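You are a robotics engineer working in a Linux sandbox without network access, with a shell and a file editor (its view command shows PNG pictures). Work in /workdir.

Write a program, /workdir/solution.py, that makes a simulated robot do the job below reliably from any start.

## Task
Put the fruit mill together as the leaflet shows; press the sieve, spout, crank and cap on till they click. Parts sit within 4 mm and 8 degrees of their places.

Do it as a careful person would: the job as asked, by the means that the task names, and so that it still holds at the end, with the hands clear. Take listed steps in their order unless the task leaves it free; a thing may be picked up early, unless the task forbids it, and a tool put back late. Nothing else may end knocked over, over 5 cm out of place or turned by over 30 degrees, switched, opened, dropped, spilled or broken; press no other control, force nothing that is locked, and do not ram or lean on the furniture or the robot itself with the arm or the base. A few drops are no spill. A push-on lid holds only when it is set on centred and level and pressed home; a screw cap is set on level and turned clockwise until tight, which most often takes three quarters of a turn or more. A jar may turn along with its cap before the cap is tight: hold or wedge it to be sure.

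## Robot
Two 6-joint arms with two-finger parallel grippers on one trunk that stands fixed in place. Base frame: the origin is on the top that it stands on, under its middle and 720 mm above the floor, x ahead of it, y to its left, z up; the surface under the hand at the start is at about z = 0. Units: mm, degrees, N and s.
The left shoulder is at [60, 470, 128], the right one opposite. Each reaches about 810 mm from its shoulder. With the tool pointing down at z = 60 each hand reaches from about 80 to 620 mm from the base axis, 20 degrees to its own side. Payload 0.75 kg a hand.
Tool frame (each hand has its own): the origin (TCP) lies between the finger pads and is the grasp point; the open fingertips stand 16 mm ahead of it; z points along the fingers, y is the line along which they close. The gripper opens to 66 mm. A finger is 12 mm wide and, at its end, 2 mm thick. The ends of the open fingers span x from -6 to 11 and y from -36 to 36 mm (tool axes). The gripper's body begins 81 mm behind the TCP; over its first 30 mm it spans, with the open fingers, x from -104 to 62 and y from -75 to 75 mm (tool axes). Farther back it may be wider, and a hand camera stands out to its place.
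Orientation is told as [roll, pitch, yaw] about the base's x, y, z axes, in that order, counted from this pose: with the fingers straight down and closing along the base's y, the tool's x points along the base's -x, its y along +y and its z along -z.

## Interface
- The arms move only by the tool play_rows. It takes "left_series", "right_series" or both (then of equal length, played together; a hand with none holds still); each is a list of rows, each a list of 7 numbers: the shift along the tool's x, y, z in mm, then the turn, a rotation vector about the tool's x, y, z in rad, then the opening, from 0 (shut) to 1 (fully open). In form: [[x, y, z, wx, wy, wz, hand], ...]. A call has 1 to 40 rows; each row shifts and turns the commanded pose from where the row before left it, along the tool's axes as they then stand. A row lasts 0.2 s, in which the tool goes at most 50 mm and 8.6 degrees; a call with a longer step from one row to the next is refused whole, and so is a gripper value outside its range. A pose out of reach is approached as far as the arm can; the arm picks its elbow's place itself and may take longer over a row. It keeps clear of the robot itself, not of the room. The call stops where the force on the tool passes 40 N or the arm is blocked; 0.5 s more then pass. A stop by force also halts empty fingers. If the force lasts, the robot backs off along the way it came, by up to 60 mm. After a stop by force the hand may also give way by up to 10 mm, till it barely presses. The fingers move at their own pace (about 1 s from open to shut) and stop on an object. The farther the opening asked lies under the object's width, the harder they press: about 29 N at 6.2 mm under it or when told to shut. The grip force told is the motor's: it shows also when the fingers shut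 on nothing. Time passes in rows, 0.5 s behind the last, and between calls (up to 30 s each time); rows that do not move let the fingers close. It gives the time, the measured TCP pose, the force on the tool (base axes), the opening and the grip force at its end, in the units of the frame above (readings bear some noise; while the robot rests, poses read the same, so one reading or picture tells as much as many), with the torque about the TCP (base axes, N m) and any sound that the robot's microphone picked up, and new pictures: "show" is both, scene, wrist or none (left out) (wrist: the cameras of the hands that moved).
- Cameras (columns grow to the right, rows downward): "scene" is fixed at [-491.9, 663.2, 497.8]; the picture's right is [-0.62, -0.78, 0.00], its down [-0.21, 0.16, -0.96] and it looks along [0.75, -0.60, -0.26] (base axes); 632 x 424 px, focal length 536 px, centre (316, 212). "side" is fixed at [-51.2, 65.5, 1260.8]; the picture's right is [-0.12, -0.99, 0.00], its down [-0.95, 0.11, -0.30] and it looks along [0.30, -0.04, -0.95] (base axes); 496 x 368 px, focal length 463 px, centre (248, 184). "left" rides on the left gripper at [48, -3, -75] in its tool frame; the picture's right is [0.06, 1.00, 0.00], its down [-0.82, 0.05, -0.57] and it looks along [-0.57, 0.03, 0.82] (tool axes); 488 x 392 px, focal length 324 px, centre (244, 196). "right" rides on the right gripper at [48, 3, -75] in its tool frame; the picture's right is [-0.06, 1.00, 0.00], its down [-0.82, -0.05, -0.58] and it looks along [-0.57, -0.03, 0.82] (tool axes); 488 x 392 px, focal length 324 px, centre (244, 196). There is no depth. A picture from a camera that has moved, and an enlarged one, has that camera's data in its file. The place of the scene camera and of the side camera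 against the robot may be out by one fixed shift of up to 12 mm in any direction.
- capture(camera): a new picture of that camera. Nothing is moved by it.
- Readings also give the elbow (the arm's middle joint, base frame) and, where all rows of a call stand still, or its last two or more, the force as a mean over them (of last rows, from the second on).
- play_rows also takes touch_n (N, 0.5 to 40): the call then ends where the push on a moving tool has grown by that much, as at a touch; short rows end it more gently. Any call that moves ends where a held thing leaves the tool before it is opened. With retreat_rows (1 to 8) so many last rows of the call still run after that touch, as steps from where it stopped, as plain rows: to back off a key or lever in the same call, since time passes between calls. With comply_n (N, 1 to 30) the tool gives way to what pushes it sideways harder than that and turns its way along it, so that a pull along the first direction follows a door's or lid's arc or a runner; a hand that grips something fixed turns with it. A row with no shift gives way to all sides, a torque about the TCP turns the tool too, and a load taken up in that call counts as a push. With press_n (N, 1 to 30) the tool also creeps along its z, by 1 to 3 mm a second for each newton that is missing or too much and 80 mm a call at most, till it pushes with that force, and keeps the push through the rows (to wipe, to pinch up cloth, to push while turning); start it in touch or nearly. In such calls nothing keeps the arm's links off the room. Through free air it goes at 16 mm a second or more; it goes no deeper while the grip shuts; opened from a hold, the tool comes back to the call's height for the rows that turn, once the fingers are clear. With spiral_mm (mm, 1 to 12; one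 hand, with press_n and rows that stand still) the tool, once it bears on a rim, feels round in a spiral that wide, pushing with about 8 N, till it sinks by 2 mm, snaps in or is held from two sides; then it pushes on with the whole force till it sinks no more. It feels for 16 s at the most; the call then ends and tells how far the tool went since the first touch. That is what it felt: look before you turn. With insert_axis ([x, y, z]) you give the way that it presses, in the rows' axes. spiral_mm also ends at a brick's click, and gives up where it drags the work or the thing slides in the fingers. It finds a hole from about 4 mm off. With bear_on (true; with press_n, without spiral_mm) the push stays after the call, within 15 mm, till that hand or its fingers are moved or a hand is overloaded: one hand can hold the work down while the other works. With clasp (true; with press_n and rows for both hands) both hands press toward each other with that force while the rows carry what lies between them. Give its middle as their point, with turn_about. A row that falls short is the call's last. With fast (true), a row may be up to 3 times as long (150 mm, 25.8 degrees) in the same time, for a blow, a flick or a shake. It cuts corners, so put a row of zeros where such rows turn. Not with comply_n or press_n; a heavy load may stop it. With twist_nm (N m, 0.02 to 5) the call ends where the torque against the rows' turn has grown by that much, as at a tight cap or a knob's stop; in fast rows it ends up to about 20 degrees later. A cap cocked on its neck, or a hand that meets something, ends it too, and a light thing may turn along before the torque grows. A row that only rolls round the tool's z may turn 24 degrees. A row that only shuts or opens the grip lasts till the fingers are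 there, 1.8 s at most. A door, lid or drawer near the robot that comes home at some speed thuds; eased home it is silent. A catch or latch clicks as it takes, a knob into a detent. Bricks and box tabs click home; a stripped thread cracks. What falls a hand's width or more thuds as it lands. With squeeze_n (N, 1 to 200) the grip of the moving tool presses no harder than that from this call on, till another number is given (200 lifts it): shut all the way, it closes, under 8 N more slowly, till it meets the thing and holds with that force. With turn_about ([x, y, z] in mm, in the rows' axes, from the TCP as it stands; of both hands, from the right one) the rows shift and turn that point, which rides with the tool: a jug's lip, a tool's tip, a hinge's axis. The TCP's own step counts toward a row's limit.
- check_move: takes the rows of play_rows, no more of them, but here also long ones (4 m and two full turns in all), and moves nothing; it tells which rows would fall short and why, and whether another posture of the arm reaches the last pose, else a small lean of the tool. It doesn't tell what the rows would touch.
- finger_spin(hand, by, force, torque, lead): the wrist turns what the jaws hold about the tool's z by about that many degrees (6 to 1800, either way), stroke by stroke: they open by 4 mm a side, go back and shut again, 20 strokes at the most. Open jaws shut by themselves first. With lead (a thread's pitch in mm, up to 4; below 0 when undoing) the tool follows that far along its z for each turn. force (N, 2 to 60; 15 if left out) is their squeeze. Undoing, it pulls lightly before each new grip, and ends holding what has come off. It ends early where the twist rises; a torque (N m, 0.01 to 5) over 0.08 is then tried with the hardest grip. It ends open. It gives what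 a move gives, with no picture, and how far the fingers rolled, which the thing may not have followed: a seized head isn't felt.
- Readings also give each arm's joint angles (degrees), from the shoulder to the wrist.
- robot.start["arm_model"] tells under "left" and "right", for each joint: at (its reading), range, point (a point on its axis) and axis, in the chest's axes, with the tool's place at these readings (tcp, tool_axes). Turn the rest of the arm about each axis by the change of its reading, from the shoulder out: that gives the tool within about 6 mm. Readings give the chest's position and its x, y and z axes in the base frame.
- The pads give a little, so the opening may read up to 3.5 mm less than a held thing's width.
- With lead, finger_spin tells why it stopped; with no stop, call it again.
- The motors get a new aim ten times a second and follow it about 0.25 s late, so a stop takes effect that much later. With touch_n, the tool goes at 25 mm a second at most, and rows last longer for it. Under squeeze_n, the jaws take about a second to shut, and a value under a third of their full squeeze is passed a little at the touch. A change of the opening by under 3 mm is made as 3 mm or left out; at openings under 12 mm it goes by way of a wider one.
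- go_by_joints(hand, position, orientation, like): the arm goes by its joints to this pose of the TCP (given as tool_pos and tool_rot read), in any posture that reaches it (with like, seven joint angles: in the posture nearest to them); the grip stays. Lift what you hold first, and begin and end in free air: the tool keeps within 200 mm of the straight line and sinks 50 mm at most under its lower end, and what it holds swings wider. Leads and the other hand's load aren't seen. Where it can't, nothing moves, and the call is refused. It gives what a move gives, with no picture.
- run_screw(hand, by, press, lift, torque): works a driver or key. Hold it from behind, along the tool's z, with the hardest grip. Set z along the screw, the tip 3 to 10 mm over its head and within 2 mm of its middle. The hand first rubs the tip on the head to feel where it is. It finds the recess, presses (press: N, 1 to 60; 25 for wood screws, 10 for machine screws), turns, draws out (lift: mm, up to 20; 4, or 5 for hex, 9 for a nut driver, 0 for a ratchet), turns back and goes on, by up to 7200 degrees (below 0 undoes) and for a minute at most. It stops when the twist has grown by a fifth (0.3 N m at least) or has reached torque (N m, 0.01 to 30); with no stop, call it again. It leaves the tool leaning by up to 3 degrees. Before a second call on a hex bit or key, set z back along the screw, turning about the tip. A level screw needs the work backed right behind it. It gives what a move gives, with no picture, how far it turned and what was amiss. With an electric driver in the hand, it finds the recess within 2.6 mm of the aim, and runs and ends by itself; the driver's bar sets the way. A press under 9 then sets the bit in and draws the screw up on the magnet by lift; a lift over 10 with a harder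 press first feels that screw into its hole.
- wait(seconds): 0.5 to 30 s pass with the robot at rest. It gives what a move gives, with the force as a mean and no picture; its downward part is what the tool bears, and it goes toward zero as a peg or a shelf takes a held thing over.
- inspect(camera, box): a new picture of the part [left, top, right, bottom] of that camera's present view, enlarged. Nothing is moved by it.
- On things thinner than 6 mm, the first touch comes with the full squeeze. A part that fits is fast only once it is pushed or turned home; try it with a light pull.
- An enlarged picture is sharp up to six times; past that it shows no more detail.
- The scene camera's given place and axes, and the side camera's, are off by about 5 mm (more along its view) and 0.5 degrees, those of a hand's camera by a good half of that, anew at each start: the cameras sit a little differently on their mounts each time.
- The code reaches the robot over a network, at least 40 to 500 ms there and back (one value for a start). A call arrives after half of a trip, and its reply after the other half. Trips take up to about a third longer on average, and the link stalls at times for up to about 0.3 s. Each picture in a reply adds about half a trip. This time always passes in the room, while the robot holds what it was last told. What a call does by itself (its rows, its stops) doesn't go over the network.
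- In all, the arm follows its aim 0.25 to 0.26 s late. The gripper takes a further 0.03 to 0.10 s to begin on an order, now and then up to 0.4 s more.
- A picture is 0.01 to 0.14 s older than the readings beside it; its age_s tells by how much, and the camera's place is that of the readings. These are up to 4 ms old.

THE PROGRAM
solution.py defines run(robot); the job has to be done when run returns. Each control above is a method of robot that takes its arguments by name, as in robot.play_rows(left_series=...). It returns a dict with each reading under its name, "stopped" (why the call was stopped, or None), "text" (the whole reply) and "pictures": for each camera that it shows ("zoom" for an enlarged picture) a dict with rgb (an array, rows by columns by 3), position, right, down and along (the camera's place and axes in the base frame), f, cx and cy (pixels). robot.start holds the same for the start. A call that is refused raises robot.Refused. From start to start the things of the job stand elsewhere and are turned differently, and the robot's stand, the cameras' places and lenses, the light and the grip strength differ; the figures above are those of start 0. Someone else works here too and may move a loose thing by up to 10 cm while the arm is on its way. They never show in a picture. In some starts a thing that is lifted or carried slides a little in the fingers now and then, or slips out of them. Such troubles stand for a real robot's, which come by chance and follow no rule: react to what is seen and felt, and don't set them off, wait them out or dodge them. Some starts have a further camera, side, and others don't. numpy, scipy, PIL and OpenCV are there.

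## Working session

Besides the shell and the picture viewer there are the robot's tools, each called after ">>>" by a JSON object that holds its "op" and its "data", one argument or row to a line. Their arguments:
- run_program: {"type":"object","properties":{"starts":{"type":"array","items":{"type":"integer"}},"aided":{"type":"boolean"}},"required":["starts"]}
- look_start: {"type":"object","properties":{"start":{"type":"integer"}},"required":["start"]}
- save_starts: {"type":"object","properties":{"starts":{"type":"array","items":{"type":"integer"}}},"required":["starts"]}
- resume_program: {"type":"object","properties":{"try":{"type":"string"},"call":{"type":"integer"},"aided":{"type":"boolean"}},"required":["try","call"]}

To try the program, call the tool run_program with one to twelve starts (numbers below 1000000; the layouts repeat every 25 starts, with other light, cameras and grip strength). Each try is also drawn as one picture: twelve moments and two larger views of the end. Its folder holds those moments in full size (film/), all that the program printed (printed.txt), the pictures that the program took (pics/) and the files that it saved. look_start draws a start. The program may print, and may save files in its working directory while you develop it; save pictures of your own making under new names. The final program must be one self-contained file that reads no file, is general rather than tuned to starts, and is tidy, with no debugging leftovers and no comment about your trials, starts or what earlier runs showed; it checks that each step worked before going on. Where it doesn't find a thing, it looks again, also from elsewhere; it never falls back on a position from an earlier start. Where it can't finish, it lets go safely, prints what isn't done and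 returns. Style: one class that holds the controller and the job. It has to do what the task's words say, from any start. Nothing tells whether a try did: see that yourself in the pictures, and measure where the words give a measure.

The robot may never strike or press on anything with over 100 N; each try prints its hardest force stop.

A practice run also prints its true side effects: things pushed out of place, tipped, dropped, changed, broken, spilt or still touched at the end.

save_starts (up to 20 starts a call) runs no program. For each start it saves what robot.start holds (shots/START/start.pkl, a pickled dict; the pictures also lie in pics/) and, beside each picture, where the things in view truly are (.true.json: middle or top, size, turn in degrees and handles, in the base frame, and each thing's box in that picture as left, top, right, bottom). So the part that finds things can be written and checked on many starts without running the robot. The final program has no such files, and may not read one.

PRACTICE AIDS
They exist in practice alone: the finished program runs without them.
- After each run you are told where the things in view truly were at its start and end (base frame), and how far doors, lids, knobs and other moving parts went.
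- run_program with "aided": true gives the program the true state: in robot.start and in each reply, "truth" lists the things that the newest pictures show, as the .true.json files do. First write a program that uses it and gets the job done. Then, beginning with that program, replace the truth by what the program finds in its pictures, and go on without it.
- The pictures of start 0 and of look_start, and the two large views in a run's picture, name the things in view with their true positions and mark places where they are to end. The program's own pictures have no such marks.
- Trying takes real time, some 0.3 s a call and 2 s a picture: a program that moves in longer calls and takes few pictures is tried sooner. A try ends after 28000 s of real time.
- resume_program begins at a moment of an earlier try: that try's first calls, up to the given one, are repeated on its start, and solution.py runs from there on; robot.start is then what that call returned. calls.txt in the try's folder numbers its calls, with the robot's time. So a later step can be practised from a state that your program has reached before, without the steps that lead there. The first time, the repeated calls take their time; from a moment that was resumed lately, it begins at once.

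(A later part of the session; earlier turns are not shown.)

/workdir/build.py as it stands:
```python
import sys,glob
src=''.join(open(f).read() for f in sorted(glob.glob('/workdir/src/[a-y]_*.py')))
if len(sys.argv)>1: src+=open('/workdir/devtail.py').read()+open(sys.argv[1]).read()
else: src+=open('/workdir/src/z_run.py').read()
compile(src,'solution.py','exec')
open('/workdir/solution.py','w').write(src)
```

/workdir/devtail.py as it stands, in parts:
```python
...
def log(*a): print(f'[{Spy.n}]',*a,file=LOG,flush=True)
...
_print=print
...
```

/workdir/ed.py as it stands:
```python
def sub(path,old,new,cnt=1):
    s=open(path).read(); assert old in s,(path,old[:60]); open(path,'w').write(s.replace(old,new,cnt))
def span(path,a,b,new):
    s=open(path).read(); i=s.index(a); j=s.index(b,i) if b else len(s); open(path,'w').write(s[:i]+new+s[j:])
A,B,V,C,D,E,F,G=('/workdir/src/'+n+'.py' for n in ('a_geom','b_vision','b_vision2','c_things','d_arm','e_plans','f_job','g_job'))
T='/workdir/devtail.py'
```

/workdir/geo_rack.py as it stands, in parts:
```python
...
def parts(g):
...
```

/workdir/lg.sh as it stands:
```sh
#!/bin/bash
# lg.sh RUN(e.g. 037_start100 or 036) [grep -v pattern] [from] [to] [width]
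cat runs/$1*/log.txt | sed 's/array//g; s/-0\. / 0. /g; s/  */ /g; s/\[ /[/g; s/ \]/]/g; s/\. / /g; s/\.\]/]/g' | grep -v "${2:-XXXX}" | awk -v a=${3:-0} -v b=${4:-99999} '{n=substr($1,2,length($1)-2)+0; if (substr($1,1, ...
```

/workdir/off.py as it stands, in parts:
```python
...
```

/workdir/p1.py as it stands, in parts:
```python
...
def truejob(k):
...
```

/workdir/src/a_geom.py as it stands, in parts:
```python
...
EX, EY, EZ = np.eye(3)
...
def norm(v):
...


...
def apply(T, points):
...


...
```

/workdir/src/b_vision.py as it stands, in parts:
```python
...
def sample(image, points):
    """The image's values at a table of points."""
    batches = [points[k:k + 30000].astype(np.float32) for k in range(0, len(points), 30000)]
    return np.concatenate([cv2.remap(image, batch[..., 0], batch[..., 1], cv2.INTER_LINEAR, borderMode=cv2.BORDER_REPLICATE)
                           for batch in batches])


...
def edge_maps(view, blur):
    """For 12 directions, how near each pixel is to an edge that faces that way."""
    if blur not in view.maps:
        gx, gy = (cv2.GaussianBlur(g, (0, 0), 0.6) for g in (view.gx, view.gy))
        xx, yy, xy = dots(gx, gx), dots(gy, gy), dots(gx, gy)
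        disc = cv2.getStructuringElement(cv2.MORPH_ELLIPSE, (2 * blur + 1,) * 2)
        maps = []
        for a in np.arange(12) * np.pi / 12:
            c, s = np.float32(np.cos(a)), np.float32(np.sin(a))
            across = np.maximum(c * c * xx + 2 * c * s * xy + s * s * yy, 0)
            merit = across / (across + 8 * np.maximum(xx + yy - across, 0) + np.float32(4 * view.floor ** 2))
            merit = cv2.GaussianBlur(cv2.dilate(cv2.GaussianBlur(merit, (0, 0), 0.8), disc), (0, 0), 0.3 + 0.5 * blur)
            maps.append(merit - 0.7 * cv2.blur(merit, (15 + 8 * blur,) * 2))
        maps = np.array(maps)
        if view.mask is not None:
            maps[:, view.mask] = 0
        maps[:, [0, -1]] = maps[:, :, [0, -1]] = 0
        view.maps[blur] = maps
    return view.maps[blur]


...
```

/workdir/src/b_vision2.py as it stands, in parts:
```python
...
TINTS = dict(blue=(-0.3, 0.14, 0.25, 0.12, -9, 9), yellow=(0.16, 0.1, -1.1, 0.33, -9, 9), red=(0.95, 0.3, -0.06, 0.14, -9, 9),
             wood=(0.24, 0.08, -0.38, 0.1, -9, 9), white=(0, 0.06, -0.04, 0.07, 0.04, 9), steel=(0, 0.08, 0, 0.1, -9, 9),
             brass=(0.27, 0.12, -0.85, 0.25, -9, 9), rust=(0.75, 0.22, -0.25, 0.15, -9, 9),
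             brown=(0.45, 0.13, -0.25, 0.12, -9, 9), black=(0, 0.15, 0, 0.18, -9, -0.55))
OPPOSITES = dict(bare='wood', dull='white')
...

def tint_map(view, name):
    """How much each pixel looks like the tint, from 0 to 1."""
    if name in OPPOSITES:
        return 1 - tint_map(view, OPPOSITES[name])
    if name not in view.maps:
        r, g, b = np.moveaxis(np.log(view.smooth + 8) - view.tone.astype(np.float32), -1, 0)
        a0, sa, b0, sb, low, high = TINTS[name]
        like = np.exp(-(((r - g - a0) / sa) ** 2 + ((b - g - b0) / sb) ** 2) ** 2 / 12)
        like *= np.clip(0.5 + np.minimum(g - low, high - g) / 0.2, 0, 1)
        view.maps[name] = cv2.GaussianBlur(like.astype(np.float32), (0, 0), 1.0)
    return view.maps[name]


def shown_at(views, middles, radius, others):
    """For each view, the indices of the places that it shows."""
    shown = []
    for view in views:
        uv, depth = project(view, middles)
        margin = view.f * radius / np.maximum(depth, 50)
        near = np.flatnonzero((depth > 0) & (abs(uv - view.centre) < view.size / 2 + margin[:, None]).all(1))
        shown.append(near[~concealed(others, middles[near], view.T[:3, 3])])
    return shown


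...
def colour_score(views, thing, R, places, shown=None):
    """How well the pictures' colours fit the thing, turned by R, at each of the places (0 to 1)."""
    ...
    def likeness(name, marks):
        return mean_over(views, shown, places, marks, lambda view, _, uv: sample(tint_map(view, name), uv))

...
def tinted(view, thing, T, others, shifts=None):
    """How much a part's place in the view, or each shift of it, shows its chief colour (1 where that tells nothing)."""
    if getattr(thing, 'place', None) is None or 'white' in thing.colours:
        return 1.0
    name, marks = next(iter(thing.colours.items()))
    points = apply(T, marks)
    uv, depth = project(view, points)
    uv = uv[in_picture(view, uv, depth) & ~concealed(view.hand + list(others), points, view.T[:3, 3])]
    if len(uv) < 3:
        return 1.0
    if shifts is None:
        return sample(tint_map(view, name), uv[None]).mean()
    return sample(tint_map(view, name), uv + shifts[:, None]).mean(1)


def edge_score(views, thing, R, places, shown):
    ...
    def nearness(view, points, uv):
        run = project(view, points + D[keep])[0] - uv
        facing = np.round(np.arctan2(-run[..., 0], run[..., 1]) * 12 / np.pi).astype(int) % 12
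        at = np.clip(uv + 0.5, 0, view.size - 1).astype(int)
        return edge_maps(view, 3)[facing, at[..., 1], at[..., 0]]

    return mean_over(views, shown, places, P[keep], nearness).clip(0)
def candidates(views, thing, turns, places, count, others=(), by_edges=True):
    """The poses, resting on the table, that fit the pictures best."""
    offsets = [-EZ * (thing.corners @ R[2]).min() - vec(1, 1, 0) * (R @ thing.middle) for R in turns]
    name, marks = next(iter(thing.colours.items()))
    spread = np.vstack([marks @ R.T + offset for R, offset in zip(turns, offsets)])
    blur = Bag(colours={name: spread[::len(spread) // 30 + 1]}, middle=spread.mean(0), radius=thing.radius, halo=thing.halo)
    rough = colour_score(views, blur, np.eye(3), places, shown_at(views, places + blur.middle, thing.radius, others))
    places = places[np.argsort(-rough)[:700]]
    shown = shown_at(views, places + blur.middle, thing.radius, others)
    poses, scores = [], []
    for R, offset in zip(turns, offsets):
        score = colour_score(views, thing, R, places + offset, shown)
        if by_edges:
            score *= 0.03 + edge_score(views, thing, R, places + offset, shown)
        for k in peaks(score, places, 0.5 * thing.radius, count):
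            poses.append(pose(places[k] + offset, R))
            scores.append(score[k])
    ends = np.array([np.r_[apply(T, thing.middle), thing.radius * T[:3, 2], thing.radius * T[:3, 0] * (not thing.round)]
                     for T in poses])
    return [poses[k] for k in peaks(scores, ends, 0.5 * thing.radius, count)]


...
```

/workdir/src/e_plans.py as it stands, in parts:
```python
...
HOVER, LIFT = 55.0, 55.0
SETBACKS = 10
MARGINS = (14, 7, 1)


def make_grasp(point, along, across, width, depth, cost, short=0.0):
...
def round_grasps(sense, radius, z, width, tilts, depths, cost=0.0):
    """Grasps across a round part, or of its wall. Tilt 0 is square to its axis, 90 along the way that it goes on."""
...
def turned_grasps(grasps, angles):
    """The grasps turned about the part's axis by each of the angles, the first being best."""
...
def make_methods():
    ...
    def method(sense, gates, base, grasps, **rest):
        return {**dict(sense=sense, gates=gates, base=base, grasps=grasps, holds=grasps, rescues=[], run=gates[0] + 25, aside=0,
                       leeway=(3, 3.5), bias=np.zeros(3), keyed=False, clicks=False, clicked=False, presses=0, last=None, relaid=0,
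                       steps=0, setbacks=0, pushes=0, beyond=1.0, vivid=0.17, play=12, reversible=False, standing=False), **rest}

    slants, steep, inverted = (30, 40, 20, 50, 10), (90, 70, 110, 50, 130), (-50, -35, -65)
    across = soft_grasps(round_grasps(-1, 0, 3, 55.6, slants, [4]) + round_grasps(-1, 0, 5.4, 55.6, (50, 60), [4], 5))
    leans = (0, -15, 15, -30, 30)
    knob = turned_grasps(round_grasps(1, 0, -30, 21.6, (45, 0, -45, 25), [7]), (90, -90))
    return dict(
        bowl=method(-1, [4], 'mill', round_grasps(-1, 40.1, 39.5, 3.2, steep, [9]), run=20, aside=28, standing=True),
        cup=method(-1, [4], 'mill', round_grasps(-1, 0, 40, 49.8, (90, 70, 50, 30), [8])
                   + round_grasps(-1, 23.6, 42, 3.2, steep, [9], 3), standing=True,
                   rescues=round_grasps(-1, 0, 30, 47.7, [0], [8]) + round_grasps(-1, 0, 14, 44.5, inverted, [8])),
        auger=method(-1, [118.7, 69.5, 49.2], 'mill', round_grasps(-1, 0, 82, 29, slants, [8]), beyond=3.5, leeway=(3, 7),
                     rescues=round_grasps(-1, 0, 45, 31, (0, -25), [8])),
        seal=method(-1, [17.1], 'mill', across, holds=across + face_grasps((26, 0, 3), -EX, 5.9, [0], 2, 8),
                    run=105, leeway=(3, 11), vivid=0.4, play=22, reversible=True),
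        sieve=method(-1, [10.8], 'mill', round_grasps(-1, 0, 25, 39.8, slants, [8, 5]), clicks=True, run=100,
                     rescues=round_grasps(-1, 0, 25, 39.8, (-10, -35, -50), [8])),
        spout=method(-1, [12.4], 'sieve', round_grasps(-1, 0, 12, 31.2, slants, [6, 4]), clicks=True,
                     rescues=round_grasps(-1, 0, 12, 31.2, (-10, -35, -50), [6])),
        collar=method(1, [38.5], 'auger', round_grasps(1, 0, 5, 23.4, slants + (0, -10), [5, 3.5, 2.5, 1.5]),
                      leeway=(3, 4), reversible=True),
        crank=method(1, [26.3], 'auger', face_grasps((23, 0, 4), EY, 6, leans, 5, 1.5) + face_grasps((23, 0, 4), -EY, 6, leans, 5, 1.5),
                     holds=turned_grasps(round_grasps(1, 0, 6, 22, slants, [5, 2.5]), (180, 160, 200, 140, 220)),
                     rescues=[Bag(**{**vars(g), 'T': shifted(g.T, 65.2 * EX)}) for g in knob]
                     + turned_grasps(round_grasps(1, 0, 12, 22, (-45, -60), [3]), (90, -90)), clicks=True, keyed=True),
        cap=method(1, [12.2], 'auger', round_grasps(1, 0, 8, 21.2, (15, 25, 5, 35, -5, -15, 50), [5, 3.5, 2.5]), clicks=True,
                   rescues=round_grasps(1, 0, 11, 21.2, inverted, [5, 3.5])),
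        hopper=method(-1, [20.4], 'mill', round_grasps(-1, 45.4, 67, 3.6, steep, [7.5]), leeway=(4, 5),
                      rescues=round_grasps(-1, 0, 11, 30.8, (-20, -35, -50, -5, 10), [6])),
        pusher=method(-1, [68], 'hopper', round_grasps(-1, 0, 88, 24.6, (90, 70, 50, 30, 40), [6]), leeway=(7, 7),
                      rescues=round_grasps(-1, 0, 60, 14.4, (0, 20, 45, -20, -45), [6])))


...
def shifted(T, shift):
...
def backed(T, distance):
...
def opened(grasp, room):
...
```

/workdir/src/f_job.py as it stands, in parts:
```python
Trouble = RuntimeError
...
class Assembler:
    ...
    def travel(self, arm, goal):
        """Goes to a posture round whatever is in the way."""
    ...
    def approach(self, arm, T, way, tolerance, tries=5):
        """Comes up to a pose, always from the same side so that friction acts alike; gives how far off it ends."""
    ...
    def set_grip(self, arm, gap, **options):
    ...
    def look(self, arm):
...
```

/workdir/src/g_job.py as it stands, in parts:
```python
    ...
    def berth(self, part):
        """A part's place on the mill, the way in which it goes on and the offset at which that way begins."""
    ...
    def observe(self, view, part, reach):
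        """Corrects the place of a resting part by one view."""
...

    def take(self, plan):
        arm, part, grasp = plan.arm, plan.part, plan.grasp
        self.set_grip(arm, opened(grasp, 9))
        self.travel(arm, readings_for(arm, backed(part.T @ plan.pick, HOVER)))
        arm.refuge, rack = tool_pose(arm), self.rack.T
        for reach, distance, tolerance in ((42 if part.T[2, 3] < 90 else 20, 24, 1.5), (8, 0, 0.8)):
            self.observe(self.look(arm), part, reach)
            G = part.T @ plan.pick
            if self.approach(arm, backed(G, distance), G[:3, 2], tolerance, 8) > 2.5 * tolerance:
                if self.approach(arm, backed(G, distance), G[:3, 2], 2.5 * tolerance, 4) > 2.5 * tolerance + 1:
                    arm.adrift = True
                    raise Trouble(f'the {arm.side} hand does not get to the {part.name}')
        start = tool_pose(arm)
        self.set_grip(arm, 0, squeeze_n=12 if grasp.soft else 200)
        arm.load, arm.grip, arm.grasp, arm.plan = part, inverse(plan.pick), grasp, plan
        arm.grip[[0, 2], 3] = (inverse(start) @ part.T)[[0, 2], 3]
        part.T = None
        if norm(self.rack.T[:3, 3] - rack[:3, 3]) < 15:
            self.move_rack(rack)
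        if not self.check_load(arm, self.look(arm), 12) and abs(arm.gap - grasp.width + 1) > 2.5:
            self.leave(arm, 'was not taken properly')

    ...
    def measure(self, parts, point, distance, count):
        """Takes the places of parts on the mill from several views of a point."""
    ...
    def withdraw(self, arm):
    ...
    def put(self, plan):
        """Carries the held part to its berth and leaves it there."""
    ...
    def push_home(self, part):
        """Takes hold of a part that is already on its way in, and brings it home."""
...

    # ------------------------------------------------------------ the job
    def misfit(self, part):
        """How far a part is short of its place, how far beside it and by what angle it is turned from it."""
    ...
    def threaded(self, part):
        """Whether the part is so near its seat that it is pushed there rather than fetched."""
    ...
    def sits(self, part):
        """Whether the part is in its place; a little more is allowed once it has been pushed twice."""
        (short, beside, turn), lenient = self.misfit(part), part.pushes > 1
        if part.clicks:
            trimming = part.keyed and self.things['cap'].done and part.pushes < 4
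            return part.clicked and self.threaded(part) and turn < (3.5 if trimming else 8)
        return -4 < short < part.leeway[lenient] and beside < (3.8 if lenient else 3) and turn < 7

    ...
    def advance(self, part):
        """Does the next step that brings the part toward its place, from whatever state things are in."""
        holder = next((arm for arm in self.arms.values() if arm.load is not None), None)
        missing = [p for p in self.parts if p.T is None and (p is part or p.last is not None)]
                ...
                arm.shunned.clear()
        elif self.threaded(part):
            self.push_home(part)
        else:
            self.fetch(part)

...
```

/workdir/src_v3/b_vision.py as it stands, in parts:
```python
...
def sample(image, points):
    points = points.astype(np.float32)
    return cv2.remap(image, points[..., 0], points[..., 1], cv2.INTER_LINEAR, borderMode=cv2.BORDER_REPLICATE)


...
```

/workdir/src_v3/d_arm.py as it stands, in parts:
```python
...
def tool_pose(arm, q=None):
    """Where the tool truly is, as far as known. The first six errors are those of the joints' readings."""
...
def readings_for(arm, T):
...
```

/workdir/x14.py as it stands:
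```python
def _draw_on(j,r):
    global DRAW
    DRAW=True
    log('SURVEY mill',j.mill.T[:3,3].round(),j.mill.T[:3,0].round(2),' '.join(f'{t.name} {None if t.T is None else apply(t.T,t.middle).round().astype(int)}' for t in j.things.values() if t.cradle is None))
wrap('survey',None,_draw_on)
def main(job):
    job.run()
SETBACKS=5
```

```bash
cd /workdir && python3 - <<'E'
from ed import *
sub(B,'''    """The image's values at a table of points."""
    batches = [points[k:k + 30000].astype(np.float32) for k in range(0, len(points), 30000)]
    return np.concatenate([cv2.remap(image, batch[..., 0], batch[..., 1], cv2.INTER_LINEAR, borderMode=cv2.BORDER_REPLICATE)
                           for batch in batches])
''','''    points = points.astype(np.float32)
    return cv2.remap(image, points[..., 0], points[..., 1], cv2.INTER_LINEAR, borderMode=cv2.BORDER_REPLICATE)
''')
sub(B,'''    """For 12 directions, how near each pixel is to an edge that faces that way."""''','''    """For 12 directions, how near each pixel is to an edge that faces that way, in hundredths."""''')
sub(B,'''            maps.append(merit - 0.7 * cv2.blur(merit, (15 + 8 * blur,) * 2))
''','''            maps.append(np.rint(100 * merit - 70 * cv2.blur(merit, (15 + 8 * blur,) * 2)).astype(np.int8))
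''')
sub(V,'''        return edge_maps(view, 3)[facing, at[..., 1], at[..., 0]]
''','''        return edge_maps(view, 3)[facing, at[..., 1], at[..., 0]] / 100
''')
span(V,'def tint_map(view, name):','def shown_at(','''def tint_at(view, name, pixels):
    """How much each of the pixels looks like the tint, from 0 to 1."""
    if name in OPPOSITES:
        return 1 - tint_at(view, OPPOSITES[name], pixels)
    if name not in view.maps:
        r, g, b = np.moveaxis(np.log(view.smooth + 8) - view.tone.astype(np.float32), -1, 0)
        a0, sa, b0, sb, low, high = TINTS[name]
        like = np.exp(-(((r - g - a0) / sa) ** 2 + ((b - g - b0) / sb) ** 2) ** 2 / 12)
        like *= np.clip(0.5 + np.minimum(g - low, high - g) / 0.2, 0, 1)
        view.maps[name] = np.rint(255 * cv2.GaussianBlur(like.astype(np.float32), (0, 0), 1.0)).astype(np.uint8)
    return sample(view.maps[name], pixels) / 255


''')
sub(V,'lambda view, _, uv: sample(tint_map(view, name), uv))','lambda view, _, uv: tint_at(view, name, uv))')
sub(V,'sample(tint_map(view, name), uv[None]).mean()','tint_at(view, name, uv[None]).mean()')
sub(V,'sample(tint_map(view, name), uv + shifts[:, None]).mean(1)','tint_at(view, name, uv + shifts[:, None]).mean(1)')
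sub(V,'''    rough = colour_score(views, blur, np.eye(3), places, shown_at(views, places + blur.middle, thing.radius, others))
''','''    rough = np.concatenate([colour_score(views, blur, np.eye(3), some, shown_at(views, some + blur.middle, thing.radius, others))
                            for some in np.array_split(places, len(places) // 3000 + 1)])
''')
E
grep -n "tint_map" src/*; python3 build.py x14.py; python3 t42.py 047_start120 | tail -4; python3 t41.py | grep "^3"
```

```text
find (316, 316) 23 22
find (319, 319) 24 23
calibrate_arm (357, 357) 25 25
end (357, 302) 25.128679513931274
3 (np.float64(0.4203288430721566), 520, np.float64(0.8379144774041092), array([393.33, 127.57,  36.98]), array([-0.02,  0.97, -0.25])) 4.421590328216553
3 (np.float64(0.27097356768184033), 598, np.float64(0.6236628463286858), array([403.21, 133.26,  40.81]), array([ 0.04, -1.  ,  0.06])) 4.015661716461182
```

>>> {"op": "run_program", "data": {
  "starts": [129,136,138,139,142,146]
}}

```text
start 129: the program ran to its end; ended at 948 s after 418 calls; force stops 0; side effects: none; picture: runs/048_start129/film.png
truly, at the start (base frame, mm): pulp bowl middle [256.0, -447.0, 24.0], turned 40.0 degrees; peel cup middle [472.0, -373.0, 26.0], turned -40.0 degrees; auger middle [228.0, 12.0, 40.0], turned -100.0 degrees; mill seal middle [404.0, 73.0, 40.0], turned -17.0 degrees; brass collar middle [385.0, 19.0, 40.0], turned -129.0 degrees; hopper middle [206.0, -304.0, 37.0], turned -111.0 degrees; pusher middle [490.0, -277.0, 49.0], turned 127.0 degrees; cone sieve middle [312.0, 56.0, 40.0], turned 84.0 degrees; peel spout middle [304.0, -45.0, 40.0], turned 84.0 degrees; crank middle [431.0, -58.0, 41.0], turned -4.0 degrees; crank cap middle [465.0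, 23.0, 40.0], turned 89.0 degrees; leaflet middle [634.0, 502.0, 133.0], turned -90.0 degrees; press handle middle [415.0, 312.0, 17.0], turned -90.0 degrees; hopper holder middle [425.0, -505.0, 11.0], turned -90.0 degrees; drain disc middle [330.0, 322.0, 13.0], turned -90.0 degrees; washer middle [245.0, 332.0, 19.0], turned -90.0 degrees
truly, at the end (base frame, mm): pulp bowl middle [353.0, -265.0, 32.0], turned -116.0 degrees; peel cup middle [355.0, -341.0, 34.0], turned 130.0 degrees; auger middle [355.0, -206.0, 104.0], turned -180.0 degrees; mill seal middle [355.0, -217.0, 104.0], turned -168.0 degrees; brass collar middle [355.0, -144.0, 104.0], turned 180.0 degrees; hopper middle [354.0, -186.0, 168.0], turned 70.0 degrees; pusher middle [354.0, -187.0, 186.0], turned -62.0 degrees; cone sieve middle [355.0, -264.0, 105.0], turned 179.0 degrees; peel spout middle [355.0, -314.0, 105.0], turned 173.0 degrees; crank middle [354.0, -106.0, 72.0], turned -4.0 degrees; crank cap middle [355.0, -113.0, 104.0], turned 0.0 degrees; washer middle [245.0, 332.0, 19.0], turned -90.0 degrees; drain disc middle [330.0, 322.0, 13.0], turned -90.0 degrees; hopper holder middle [425.0, -505.0, 11.0], turned -90.0 degrees; spindle middle [335.0, 207.0, 65.0], turned -90.0 degrees; press handle middle [415.0, 312.0, 17.0], turned -90.0 degrees
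The mill is put together.
calls 418 real 607

start 136: the program ran to its end; ended at 1216 s after 508 calls; force stops 0; side effects: none; picture: runs/048_start136/film.png
truly, at the start (base frame, mm): pulp bowl middle [404.0, -349.0, 24.0], turned -93.0 degrees; peel cup middle [404.0, -210.0, 26.0], turned 50.0 degrees; auger middle [167.0, 87.0, 40.0], turned -97.0 degrees; mill seal middle [339.0, 157.0, 40.0], turned -14.0 degrees; brass collar middle [322.0, 102.0, 40.0], turned -126.0 degrees; hopper middle [211.0, -405.0, 37.0], turned -123.0 degrees; pusher middle [169.0, -240.0, 49.0], turned 148.0 degrees; cone sieve middle [248.0, 135.0, 40.0], turned 87.0 degrees; peel spout middle [245.0, 34.0, 40.0], turned 87.0 degrees; crank middle [373.0, 27.0, 41.0], turned -1.0 degrees; crank cap middle [402.0, 110.0, 40.0], turned 92.0 degrees; hopper holder middle [375.0, -455.0, 11.0], turned -90.0 degrees; drying rack middle [294.0, 83.0, 17.0], turned -91.0 degrees; spindle middle [285.0, 257.0, 65.0], turned -90.0 degrees; wing nut middle [365.0, 254.0, 19.0], turned -90.0 degrees; wing nut middle [200.0, 254.0, 19.0], turned -90.0 degrees
truly, at the end (base frame, mm): pulp bowl middle [305.0, -218.0, 32.0], turned -167.0 degrees; peel cup middle [305.0, -293.0, 34.0], turned -130.0 degrees; auger middle [305.0, -155.0, 104.0], turned 180.0 degrees; mill seal middle [305.0, -167.0, 104.0], turned 96.0 degrees; brass collar middle [305.0, -93.0, 104.0], turned 180.0 degrees; hopper middle [306.0, -136.0, 168.0], turned -178.0 degrees; pusher middle [307.0, -136.0, 186.0], turned -100.0 degrees; cone sieve middle [305.0, -214.0, 105.0], turned 5.0 degrees; peel spout middle [305.0, -264.0, 105.0], turned 4.0 degrees; crank middle [302.0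, -55.0, 72.0], turned -1.0 degrees; crank cap middle [305.0, -63.0, 104.0], turned -179.0 degrees; spindle middle [285.0, 257.0, 65.0], turned -90.0 degrees; drain disc middle [280.0, 372.0, 13.0], turned -90.0 degrees; press handle middle [365.0, 362.0, 17.0], turned -90.0 degrees; washer middle [195.0, 382.0, 19.0], turned -90.0 degrees; hopper holder middle [375.0, -455.0, 11.0], turned -90.0 degrees
[46] the bowl is not where it was seen
The mill is put together.
calls 508 real 749

start 138: the program ran to its end; ended at 1266 s after 477 calls; force stops 0; side effects: none; picture: runs/048_start138/film.png
truly, at the start (base frame, mm): pulp bowl middle [127.0, -192.0, 24.0], turned -80.0 degrees; peel cup middle [210.0, -341.0, 26.0], turned -30.0 degrees; auger middle [177.0, 84.0, 40.0], turned -100.0 degrees; mill seal middle [352.0, 147.0, 40.0], turned -17.0 degrees; brass collar middle [333.0, 93.0, 40.0], turned -128.0 degrees; hopper middle [396.0, -346.0, 37.0], turned 89.0 degrees; pusher middle [438.0, -116.0, 49.0], turned -65.0 degrees; cone sieve middle [260.0, 129.0, 40.0], turned 85.0 degrees; peel spout middle [254.0, 28.0, 40.0], turned 84.0 degrees; crank middle [381.0, 15.0, 41.0], turned -4.0 degrees; crank cap middle [414.0, 97.0, 40.0], turned 90.0 degrees; spindle middle [285.0, 257.0, 65.0], turned -90.0 degrees; drying rack middle [305.0, 75.0, 17.0], turned -94.0 degrees; wing nut middle [200.0, 254.0, 19.0], turned -90.0 degrees; washer middle [195.0, 317.0, 19.0], turned -90.0 degrees; parts board middle [317.0, 322.0, 20.0], turned -90.0 degrees
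truly, at the end (base frame, mm): pulp bowl middle [306.0, -217.0, 32.0], turned -62.0 degrees; peel cup middle [305.0, -293.0, 34.0], turned 50.0 degrees; auger middle [305.0, -155.0, 104.0], turned -180.0 degrees; mill seal middle [305.0, -166.0, 104.0], turned 0.0 degrees; brass collar middle [305.0, -93.0, 104.0], turned -180.0 degrees; hopper middle [306.0, -136.0, 168.0], turned -144.0 degrees; pusher middle [307.0, -136.0, 186.0], turned -145.0 degrees; cone sieve middle [305.0, -214.0, 105.0], turned 1.0 degrees; peel spout middle [305.0, -264.0, 105.0], turned 2.0 degrees; crank middle [303.0, -55.0, 72.0], turned -2.0 degrees; crank cap middle [305.0, -62.0, 104.0], turned -179.0 degrees; spindle middle [285.0, 257.0, 65.0], turned -90.0 degrees; drain disc middle [280.0, 372.0, 13.0], turned -90.0 degrees; press handle middle [365.0, 362.0, 17.0], turned -90.0 degrees; hopper holder middle [375.0, -455.0, 11.0], turned -90.0 degrees; washer middle [195.0, 382.0, 19.0], turned -90.0 degrees
The mill is put together.
calls 477 real 732

start 139: the program ran to its end; ended at 1310 s after 512 calls; force stops 0; side effects: none; picture: runs/048_start139/film.png
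truly, at the start (base frame, mm): pulp bowl middle [414.0, -315.0, 24.0], turned 94.0 degrees; peel cup middle [213.0, -438.0, 26.0], turned 21.0 degrees; auger middle [136.0, -5.0, 40.0], turned -72.0 degrees; mill seal middle [261.0, 131.0, 40.0], turned 11.0 degrees; brass collar middle [270.0, 75.0, 40.0], turned -100.0 degrees; hopper middle [219.0, -347.0, 31.0], turned -62.0 degrees; pusher middle [543.0, -403.0, 49.0], turned 23.0 degrees; cone sieve middle [189.0, 73.0, 40.0], turned 113.0 degrees; peel spout middle [230.0, -19.0, 40.0], turned 112.0 degrees; crank middle [348.0, 29.0, 41.0], turned 24.0 degrees; crank cap middle [339.0, 117.0, 40.0], turned 118.0 degrees; drying rack middle [253.0, 46.0, 17.0], turned -66.0 degrees; spindle middle [285.0, 257.0, 65.0], turned -90.0 degrees; wing nut middle [365.0, 254.0, 19.0], turned -90.0 degrees; wing nut middle [200.0, 254.0, 19.0], turned -90.0 degrees; leaflet middle [574.0, -144.0, 133.0], turned -90.0 degrees
truly, at the end (base frame, mm): pulp bowl middle [305.0, -215.0, 32.0], turned 168.0 degrees; peel cup middle [305.0, -291.0, 34.0], turned 78.0 degrees; auger middle [305.0, -155.0, 104.0], turned 180.0 degrees; mill seal middle [305.0, -167.0, 104.0], turned -62.0 degrees; brass collar middle [305.0, -94.0, 104.0], turned -180.0 degrees; hopper middle [304.0, -136.0, 168.0], turned -174.0 degrees; pusher middle [303.0, -136.0, 186.0], turned 13.0 degrees; cone sieve middle [305.0, -214.0, 105.0], turned 0.0 degrees; peel spout middle [305.0, -264.0, 105.0], turned 3.0 degrees; crank middle [304.0, -56.0, 72.0], turned -6.0 degrees; crank cap middle [305.0, -63.0, 104.0], turned -179.0 degrees; spindle middle [285.0, 257.0, 65.0], turned -90.0 degrees; drain disc middle [280.0, 372.0, 13.0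], turned -90.0 degrees; press handle middle [365.0, 362.0, 17.0], turned -90.0 degrees; washer middle [195.0, 382.0, 19.0], turned -90.0 degrees; hopper holder middle [375.0, -455.0, 11.0], turned -90.0 degrees
The mill is put together.
calls 512 real 808

start 142: the program ran to its end; ended at 1143 s after 488 calls; force stops 0; side effects: none; picture: runs/048_start142/film.png
truly, at the start (base frame, mm): pulp bowl middle [130.0, -162.0, 24.0], turned -88.0 degrees; peel cup middle [428.0, -174.0, 26.0], turned -80.0 degrees; auger middle [131.0, 75.0, 40.0], turned -94.0 degrees; mill seal middle [299.0, 155.0, 40.0], turned -11.0 degrees; brass collar middle [286.0, 99.0, 40.0], turned -122.0 degrees; hopper middle [139.0, -325.0, 37.0], turned 135.0 degrees; pusher middle [430.0, -365.0, 49.0], turned -12.0 degrees; cone sieve middle [210.0, 128.0, 40.0], turned 90.0 degrees; peel spout middle [213.0, 27.0, 40.0], turned 90.0 degrees; crank middle [341.0, 27.0, 41.0], turned 2.0 degrees; crank cap middle [365.0, 112.0, 40.0], turned 96.0 degrees; drying rack middle [259.0, 79.0, 17.0], turned -88.0 degrees; spindle middle [285.0, 257.0, 65.0], turned -90.0 degrees; wing nut middle [200.0, 254.0, 19.0], turned -90.0 degrees; wing nut middle [365.0, 254.0, 19.0], turned -90.0 degrees; leaflet middle [584.0, -160.0, 133.0], turned -90.0 degrees
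truly, at the end (base frame, mm): pulp bowl middle [305.0, -215.0, 32.0], turned 91.0 degrees; peel cup middle [306.0, -292.0, 34.0], turned 110.0 degrees; auger middle [305.0, -155.0, 104.0], turned -180.0 degrees; mill seal middle [305.0, -167.0, 104.0], turned -180.0 degrees; brass collar middle [305.0, -93.0, 104.0], turned -178.0 degrees; hopper middle [304.0, -137.0, 168.0], turned 49.0 degrees; pusher middle [304.0, -137.0, 186.0], turned -101.0 degrees; cone sieve middle [305.0, -214.0, 105.0], turned 0.0 degrees; peel spout middle [305.0, -264.0, 105.0], turned 177.0 degrees; crank middle [301.0, -55.0, 72.0], turned -1.0 degrees; crank cap middle [305.0, -63.0, 104.0], turned -179.0 degrees; spindle middle [285.0, 257.0, 65.0], turned -90.0 degrees; drain disc middle [280.0, 372.0, 13.0], turned -90.0 degrees; press handle middle [365.0, 362.0, 17.0], turned -90.0 degrees; washer middle [195.0, 382.0, 19.0], turned -90.0 degrees; hopper holder middle [375.0, -455.0, 11.0], turned -90.0 degrees
The mill is put together.
calls 488 real 723

start 146: the program ran to its end; ended at 1094 s after 496 calls; force stops 0; side effects: none; picture: runs/048_start146/film.png
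truly, at the start (base frame, mm): pulp bowl middle [222.0, -405.0, 24.0], turned -24.0 degrees; peel cup middle [219.0, -216.0, 26.0], turned -94.0 degrees; auger middle [199.0, 31.0, 40.0], turned -92.0 degrees; mill seal middle [364.0, 116.0, 40.0], turned -9.0 degrees; brass collar middle [352.0, 60.0, 40.0], turned -120.0 degrees; hopper middle [576.0, -560.0, 31.0], turned 168.0 degrees; pusher middle [453.0, -381.0, 49.0], turned -145.0 degrees; cone sieve middle [275.0, 86.0, 40.0], turned 92.0 degrees; peel spout middle [282.0, -15.0, 40.0], turned 92.0 degrees; crank middle [409.0, -11.0, 41.0], turned 4.0 degrees; crank cap middle [431.0, 75.0, 40.0], turned 97.0 degrees; leaflet middle [634.0, 502.0, 133.0], turned -90.0 degrees; press handle middle [415.0, 312.0, 17.0], turned -90.0 degrees; drain disc middle [330.0, 322.0, 13.0], turned -90.0 degrees; washer middle [245.0, 332.0, 19.0], turned -90.0 degrees; cross beam middle [490.0, 272.0, 31.0], turned -90.0 degrees
truly, at the end (base frame, mm): pulp bowl middle [355.0, -267.0, 32.0], turned 91.0 degrees; peel cup middle [355.0, -343.0, 34.0], turned -54.0 degrees; auger middle [355.0, -205.0, 104.0], turned -180.0 degrees; mill seal middle [355.0, -216.0, 104.0], turned -179.0 degrees; brass collar middle [355.0, -143.0, 104.0], turned -180.0 degrees; hopper middle [356.0, -186.0, 168.0], turned -162.0 degrees; pusher middle [357.0, -186.0, 186.0], turned -115.0 degrees; cone sieve middle [355.0, -264.0, 105.0], turned 2.0 degrees; peel spout middle [355.0, -314.0, 105.0], turned 4.0 degrees; crank middle [355.0, -105.0, 72.0], turned -8.0 degrees; crank cap middle [355.0, -112.0, 104.0], turned -180.0 degrees; washer middle [245.0, 332.0, 19.0], turned -90.0 degrees; drain disc middle [330.0, 322.0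, 13.0], turned -90.0 degrees; spindle middle [335.0, 207.0, 65.0], turned -90.0 degrees; press handle middle [415.0, 312.0, 17.0], turned -90.0 degrees; hopper holder middle [465.0, -480.0, 11.0], turned -89.0 degrees
The mill is put together.
calls 496 real 670
```

```bash
cd /workdir && for s in 048_start{129,136,138,139,142,146} 047_start{120,127}; do echo == $s $(grep -a "SITS crank" runs/$s/log.txt | sed 's/SITS crank//; s/True$//; s/  */ /g' | tr '\n' ' '); done; ./lg.sh 048_start142 "tint" 395 490 150 | grep "crank" | cut -c1-130
```

```text
== 048_start129 [310] True [0.6 1. 1.4] [416] True [0.9 0.5 2.1]
== 048_start136 [332] True [0.8 0.2 6.4] [456] False [0.9 0.8 6.7] [456] False [0.9 0.8 6.7] [473] False [0. 1.5 5.4] [489] True [0.8 1.5 5.5] [506] True [1.8 0.5 5.9]
== 048_start138 [296] True [1. 0.6 3.7] [423] False [0.8 0.6 3.9] [423] False [0.8 0.6 3.9] [441] False [1.3 1.2 3.5] [457] True [1.2 1.2 3.3] [475] True [1.7 0.6 3.6]
== 048_start139 [352] True [0.9 0.5 3.1] [474] False [0.7 0.7 7.1] [474] False [0.7 0.7 7.1] [493] True [0.6 1.2 1.7] [510] True [1. 0.5 1.8]
== 048_start142 [328] True [0.8 1. 3.1] [434] False [0.8 0.3 3.8] [434] False [0.8 0.3 3.8] [450] False [-0.2 2. 4. ] [469] True [-0.5 2.6 6.8] [486] True [1.7 0.5 7.2]
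== 048_start146 [346] True [0.8 0.6 6.5] [457] False [0.9 0.5 6.5] [457] False [0.9 0.5 6.5] [479] True [1.2 1. 1.2] [494] True [1.3 0.8 1.3]
== 047_start120 [332] True [0.7 2.7 0.4] [433] True [0.8 0.5 3.4]
== 047_start127 [369] True [0.6 0.9 1.7] [497] True [0.8 0.4 1.5]
[426] match crank 0.35 126 [-1.9 0.9 -0.2] [-0.8 2.5 0.2]
[434] match crank 0.44 506 [-0.3 -0.3 0] [0.5 1.3 -0.4]
[434] SITS crank False [0.8 0.3 3.8] True
[434] SITS crank False [0.8 0.3 3.8] True
[434] crank: left cost 10.4 g0.0 w22 d5.0 pick z[-0.1 -0.5 -0.9] x[0 0.9 -0.5] put z[0 -0.5 -0.9] x[0 0.9 -0.5]
[438] match crank 0.55 79 [1 0.1 0.2] [-0.5 -0.3 -0.1]
[440] match crank 0.56 66 [0.3 -1.1 -0.5] [-0.4 0 -0.2]
[444] match crank 0.57 50 [-0.2 -0.7 -1] [-0.2 -0.3 -0.5]
[445] match crank 0.49 40 [0 -0.2 -0.1] [0.1 0 -0.2]
[450] match crank 0.54 81 [-2.5 -0.1 0.5] [-1.4 3.8 -0.5]
[450] SITS crank False [-0.2 2 4] True
[450] crank: left cost 10.8 g0.0 w22 d5.0 pick z[-0.1 -0.5 -0.9] x[0 0.9 -0.5] put z[0 -0.5 -0.9] x[0 0.9 -0.5]
[453] match crank 0.51 55 [0.3 -0.1 0.3] [-0.6 0.3 0.2]
[459] match crank 0.56 70 [0.3 -0.2 0.2] [0.3 0 0]
[463] match crank 0.44 39 [0.1 0.2 -0.1] [0.5 -0.1 -0.2]
[464] match crank 0.44 37 [0 -0.3 -0.3] [0.5 0.1 -0.2]
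[469] match crank 0.41 68 [-4.1 -0.9 1] [-2 6.4 -1.2]
[469] SITS crank True [-0.5 2.6 6.8] True
[469] checkpoint crank
[479] match crank 0.4 118 [-4.1 1.7 -0.3] [-0.2 6 0.5]
[486] match crank 0.39 518 [-0.4 -0.1 0.8] [-0.1 1.2 -0.1]
[486] SITS crank True [1.7 0.5 7.2] True
```

```bash
cd /workdir && python3 - <<'E'
from ed import *
sub(E,'''    knob = turned_grasps(round_grasps(1, 0, -30, 21.6, (45, 0, -45, 25), [7]), (90, -90))
''','''
    def knob_grasps(z, tilts, angles):
        grasps = turned_grasps(round_grasps(1, 0, z, 21.6, tilts, [7]), angles)
        return [Bag(**{**vars(g), 'T': shifted(g.T, KNOB)}) for g in grasps]

''')
sub(E,'''                     rescues=[Bag(**{**vars(g), 'T': shifted(g.T, 65.2 * EX)}) for g in knob]
                     + turned_grasps(round_grasps(1, 0, 12, 22, (-45, -60), [3]), (90, -90)), clicks=True, keyed=True),
''','''                     rescues=knob_grasps(-30, (45, 0, -45, 25), (90, -90))
                     + turned_grasps(round_grasps(1, 0, 12, 22, (-45, -60), [3]), (90, -90)),
                     nudges=knob_grasps(-39, (35, 45, 25, 55, 15), (180, 165, 195, 150, 210)), trims=0, clicks=True, keyed=True),
''')
sub(E,'''MARGINS = (14, 7, 1)
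''','''MARGINS = (14, 7, 1)
KNOB = 65.2 * EX
''')
span(G,'    def take(self, plan):','        start = tool_pose(arm)\n','''    def reach_for(self, plan, shift=np.zeros(3)):
        """Brings the open fingers round the part, or so far beside it."""
        arm, part = plan.arm, plan.part
        self.set_grip(arm, opened(plan.grasp, 9 + norm(shift)))
        self.travel(arm, readings_for(arm, backed(shifted(part.T @ plan.pick, shift), HOVER)))
        arm.refuge = tool_pose(arm)
        for reach, distance, tolerance in ((42 if part.T[2, 3] < 90 else 20, 24, 1.5), (8, 0, 0.8)):
            self.observe(self.look(arm), part, reach)
            G = backed(shifted(part.T @ plan.pick, shift), distance)
            if self.approach(arm, G, G[:3, 2], tolerance, 8) > 2.5 * tolerance:
                if self.approach(arm, G, G[:3, 2], 2.5 * tolerance, 4) > 2.5 * tolerance + 1:
                    arm.adrift = True
                    raise Trouble(f'the {arm.side} hand does not get to the {part.name}')

    def take(self, plan):
        arm, part, grasp, rack = plan.arm, plan.part, plan.grasp, self.rack.T
        self.reach_for(plan)
''')
sub(G,'''    # ------------------------------------------------------------ the job
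''','''    def trim(self, crank):
        """Swings the crank plumb by closing the fingers loosely on its knob, right under the shaft."""
        crank.trims += 1
        plan = self.plan(crank, crank.nudges, lift=0)
        if plan is not None:
            shift = (plan.berth.T[:3, :3] - crank.T[:3, :3]) @ KNOB * (1, 0, 0)
            self.reach_for(plan, shift)
            self.set_grip(plan.arm, opened(plan.grasp, 0.3))
            self.set_grip(plan.arm, opened(plan.grasp, 9))
            self.withdraw(plan.arm)
            crank.T = plan.berth.T
        self.measure([crank], apply(crank.T, crank.middle), 230, 3)

    # ------------------------------------------------------------ the job
''')
sub(G,'''            trimming = part.keyed and self.things['cap'].done and part.pushes < 4
            return part.clicked and self.threaded(part) and turn < (3.5 if trimming else 8)
''','''            return part.clicked and self.threaded(part) and turn < (3.5 if part.keyed and part.trims < 5 else 8)
''')
sub(G,'''        elif self.threaded(part):
            self.push_home(part)
''','''        elif self.threaded(part) and part.keyed and part.clicked and part.trims < 5:
            self.trim(part)
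        elif self.threaded(part):
            self.push_home(part)
''')
E
grep -n "65.2" src/*; python3 build.py x14.py
cat > t43.py <<'E'
exec(open('/workdir/p1.py').read().split("if __name__")[0])
for k in range(25):
    j=truejob(k); out=[]
    for upto in (7,11):
        for p in j.parts[:upto+1]: p.T=j.berth(p).T; p.done=True
        c=j.things['crank']; c.done=False
        for j.margin in MARGINS:
            p=j.plan(c,c.nudges,lift=0)
            if p: break
        out.append('NONE' if p is None else f'{p.arm.side[0]}{p.cost:.0f}m{j.margin} {p.put[:3,2].round(1)}')
    _print(k,*out,end=' | ' if k%2==0 else '\n')
E
python3 t43.py
```

```text
src/c_things.py:48:              ring_on_board(35.3, 31.9, 11, 88.1, 0), ring_on_board(27.3, 24.1, 11, 165.2, 0)]
src/c_things.py:105:                   dict(yellow=band(18, (6, 45))), place=upright(165.2, BOARD)),
src/c_things.py:122:                                    (0, 1.6)], pose((65.2, 0, 0)))],
src/c_things.py:123:                   dict(brown=band(4, (-38, -24, -10), 3) + 65.2 * EX, steel=patch((0, 20, 40), [0], 4)),
src/e_plans.py:7:KNOB = 65.2 * EX
0 l8m14 [-0.  -0.6 -0.8] l8m14 [-0.  -0.6 -0.8] | 1 l7m14 [-0.  -0.6 -0.8] l7m14 [-0.  -0.6 -0.8]
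2 l8m14 [-0.  -0.6 -0.8] l8m14 [-0.  -0.6 -0.8] | 3 l8m14 [-0.  -0.6 -0.8] l8m14 [-0.  -0.6 -0.8]
4 l8m14 [-0.  -0.6 -0.8] l8m14 [-0.  -0.6 -0.8] | 5 r7m14 [-0.  -0.3 -1. ] r11m14 [-0.  -0.6 -0.8]
6 l7m14 [-0.  -0.6 -0.8] l7m14 [-0.  -0.6 -0.8] | 7 l7m14 [-0.  -0.6 -0.8] l7m14 [-0.  -0.6 -0.8]
8 l7m14 [-0.  -0.6 -0.8] l7m14 [-0.  -0.6 -0.8] | 9 l8m14 [-0.  -0.6 -0.8] l8m14 [-0.  -0.6 -0.8]
10 l7m14 [-0.  -0.6 -0.8] l7m14 [-0.  -0.6 -0.8] | 11 l7m14 [-0.  -0.6 -0.8] l7m14 [-0.  -0.6 -0.8]
12 l7m14 [-0.  -0.6 -0.8] l7m14 [-0.  -0.6 -0.8] | 13 l7m14 [-0.  -0.6 -0.8] l7m14 [-0.  -0.6 -0.8]
14 l7m14 [-0.  -0.6 -0.8] l7m14 [-0.  -0.6 -0.8] | 15 l7m14 [-0.  -0.6 -0.8] l7m14 [-0.  -0.6 -0.8]
16 l8m14 [-0.  -0.6 -0.8] l8m14 [-0.  -0.6 -0.8] | 17 l7m14 [-0.  -0.6 -0.8] l7m14 [-0.  -0.6 -0.8]
18 r6m14 [-0.  -0.4 -0.9] r6m14 [-0.  -0.6 -0.8] | 19 l8m14 [-0.  -0.6 -0.8] l8m14 [-0.  -0.6 -0.8]
20 l7m14 [-0.  -0.6 -0.8] l7m14 [-0.  -0.6 -0.8] | 21 l8m14 [-0.  -0.6 -0.8] l8m14 [-0.  -0.6 -0.8]
22 r7m14 [-0.  -0.3 -1. ] r11m14 [-0.  -0.6 -0.8] | 23 r7m14 [-0.  -0.4 -0.9] r7m14 [-0.  -0.6 -0.8]
24 l7m14 [-0.  -0.6 -0.8] l7m14 [-0.  -0.6 -0.8] | 
```

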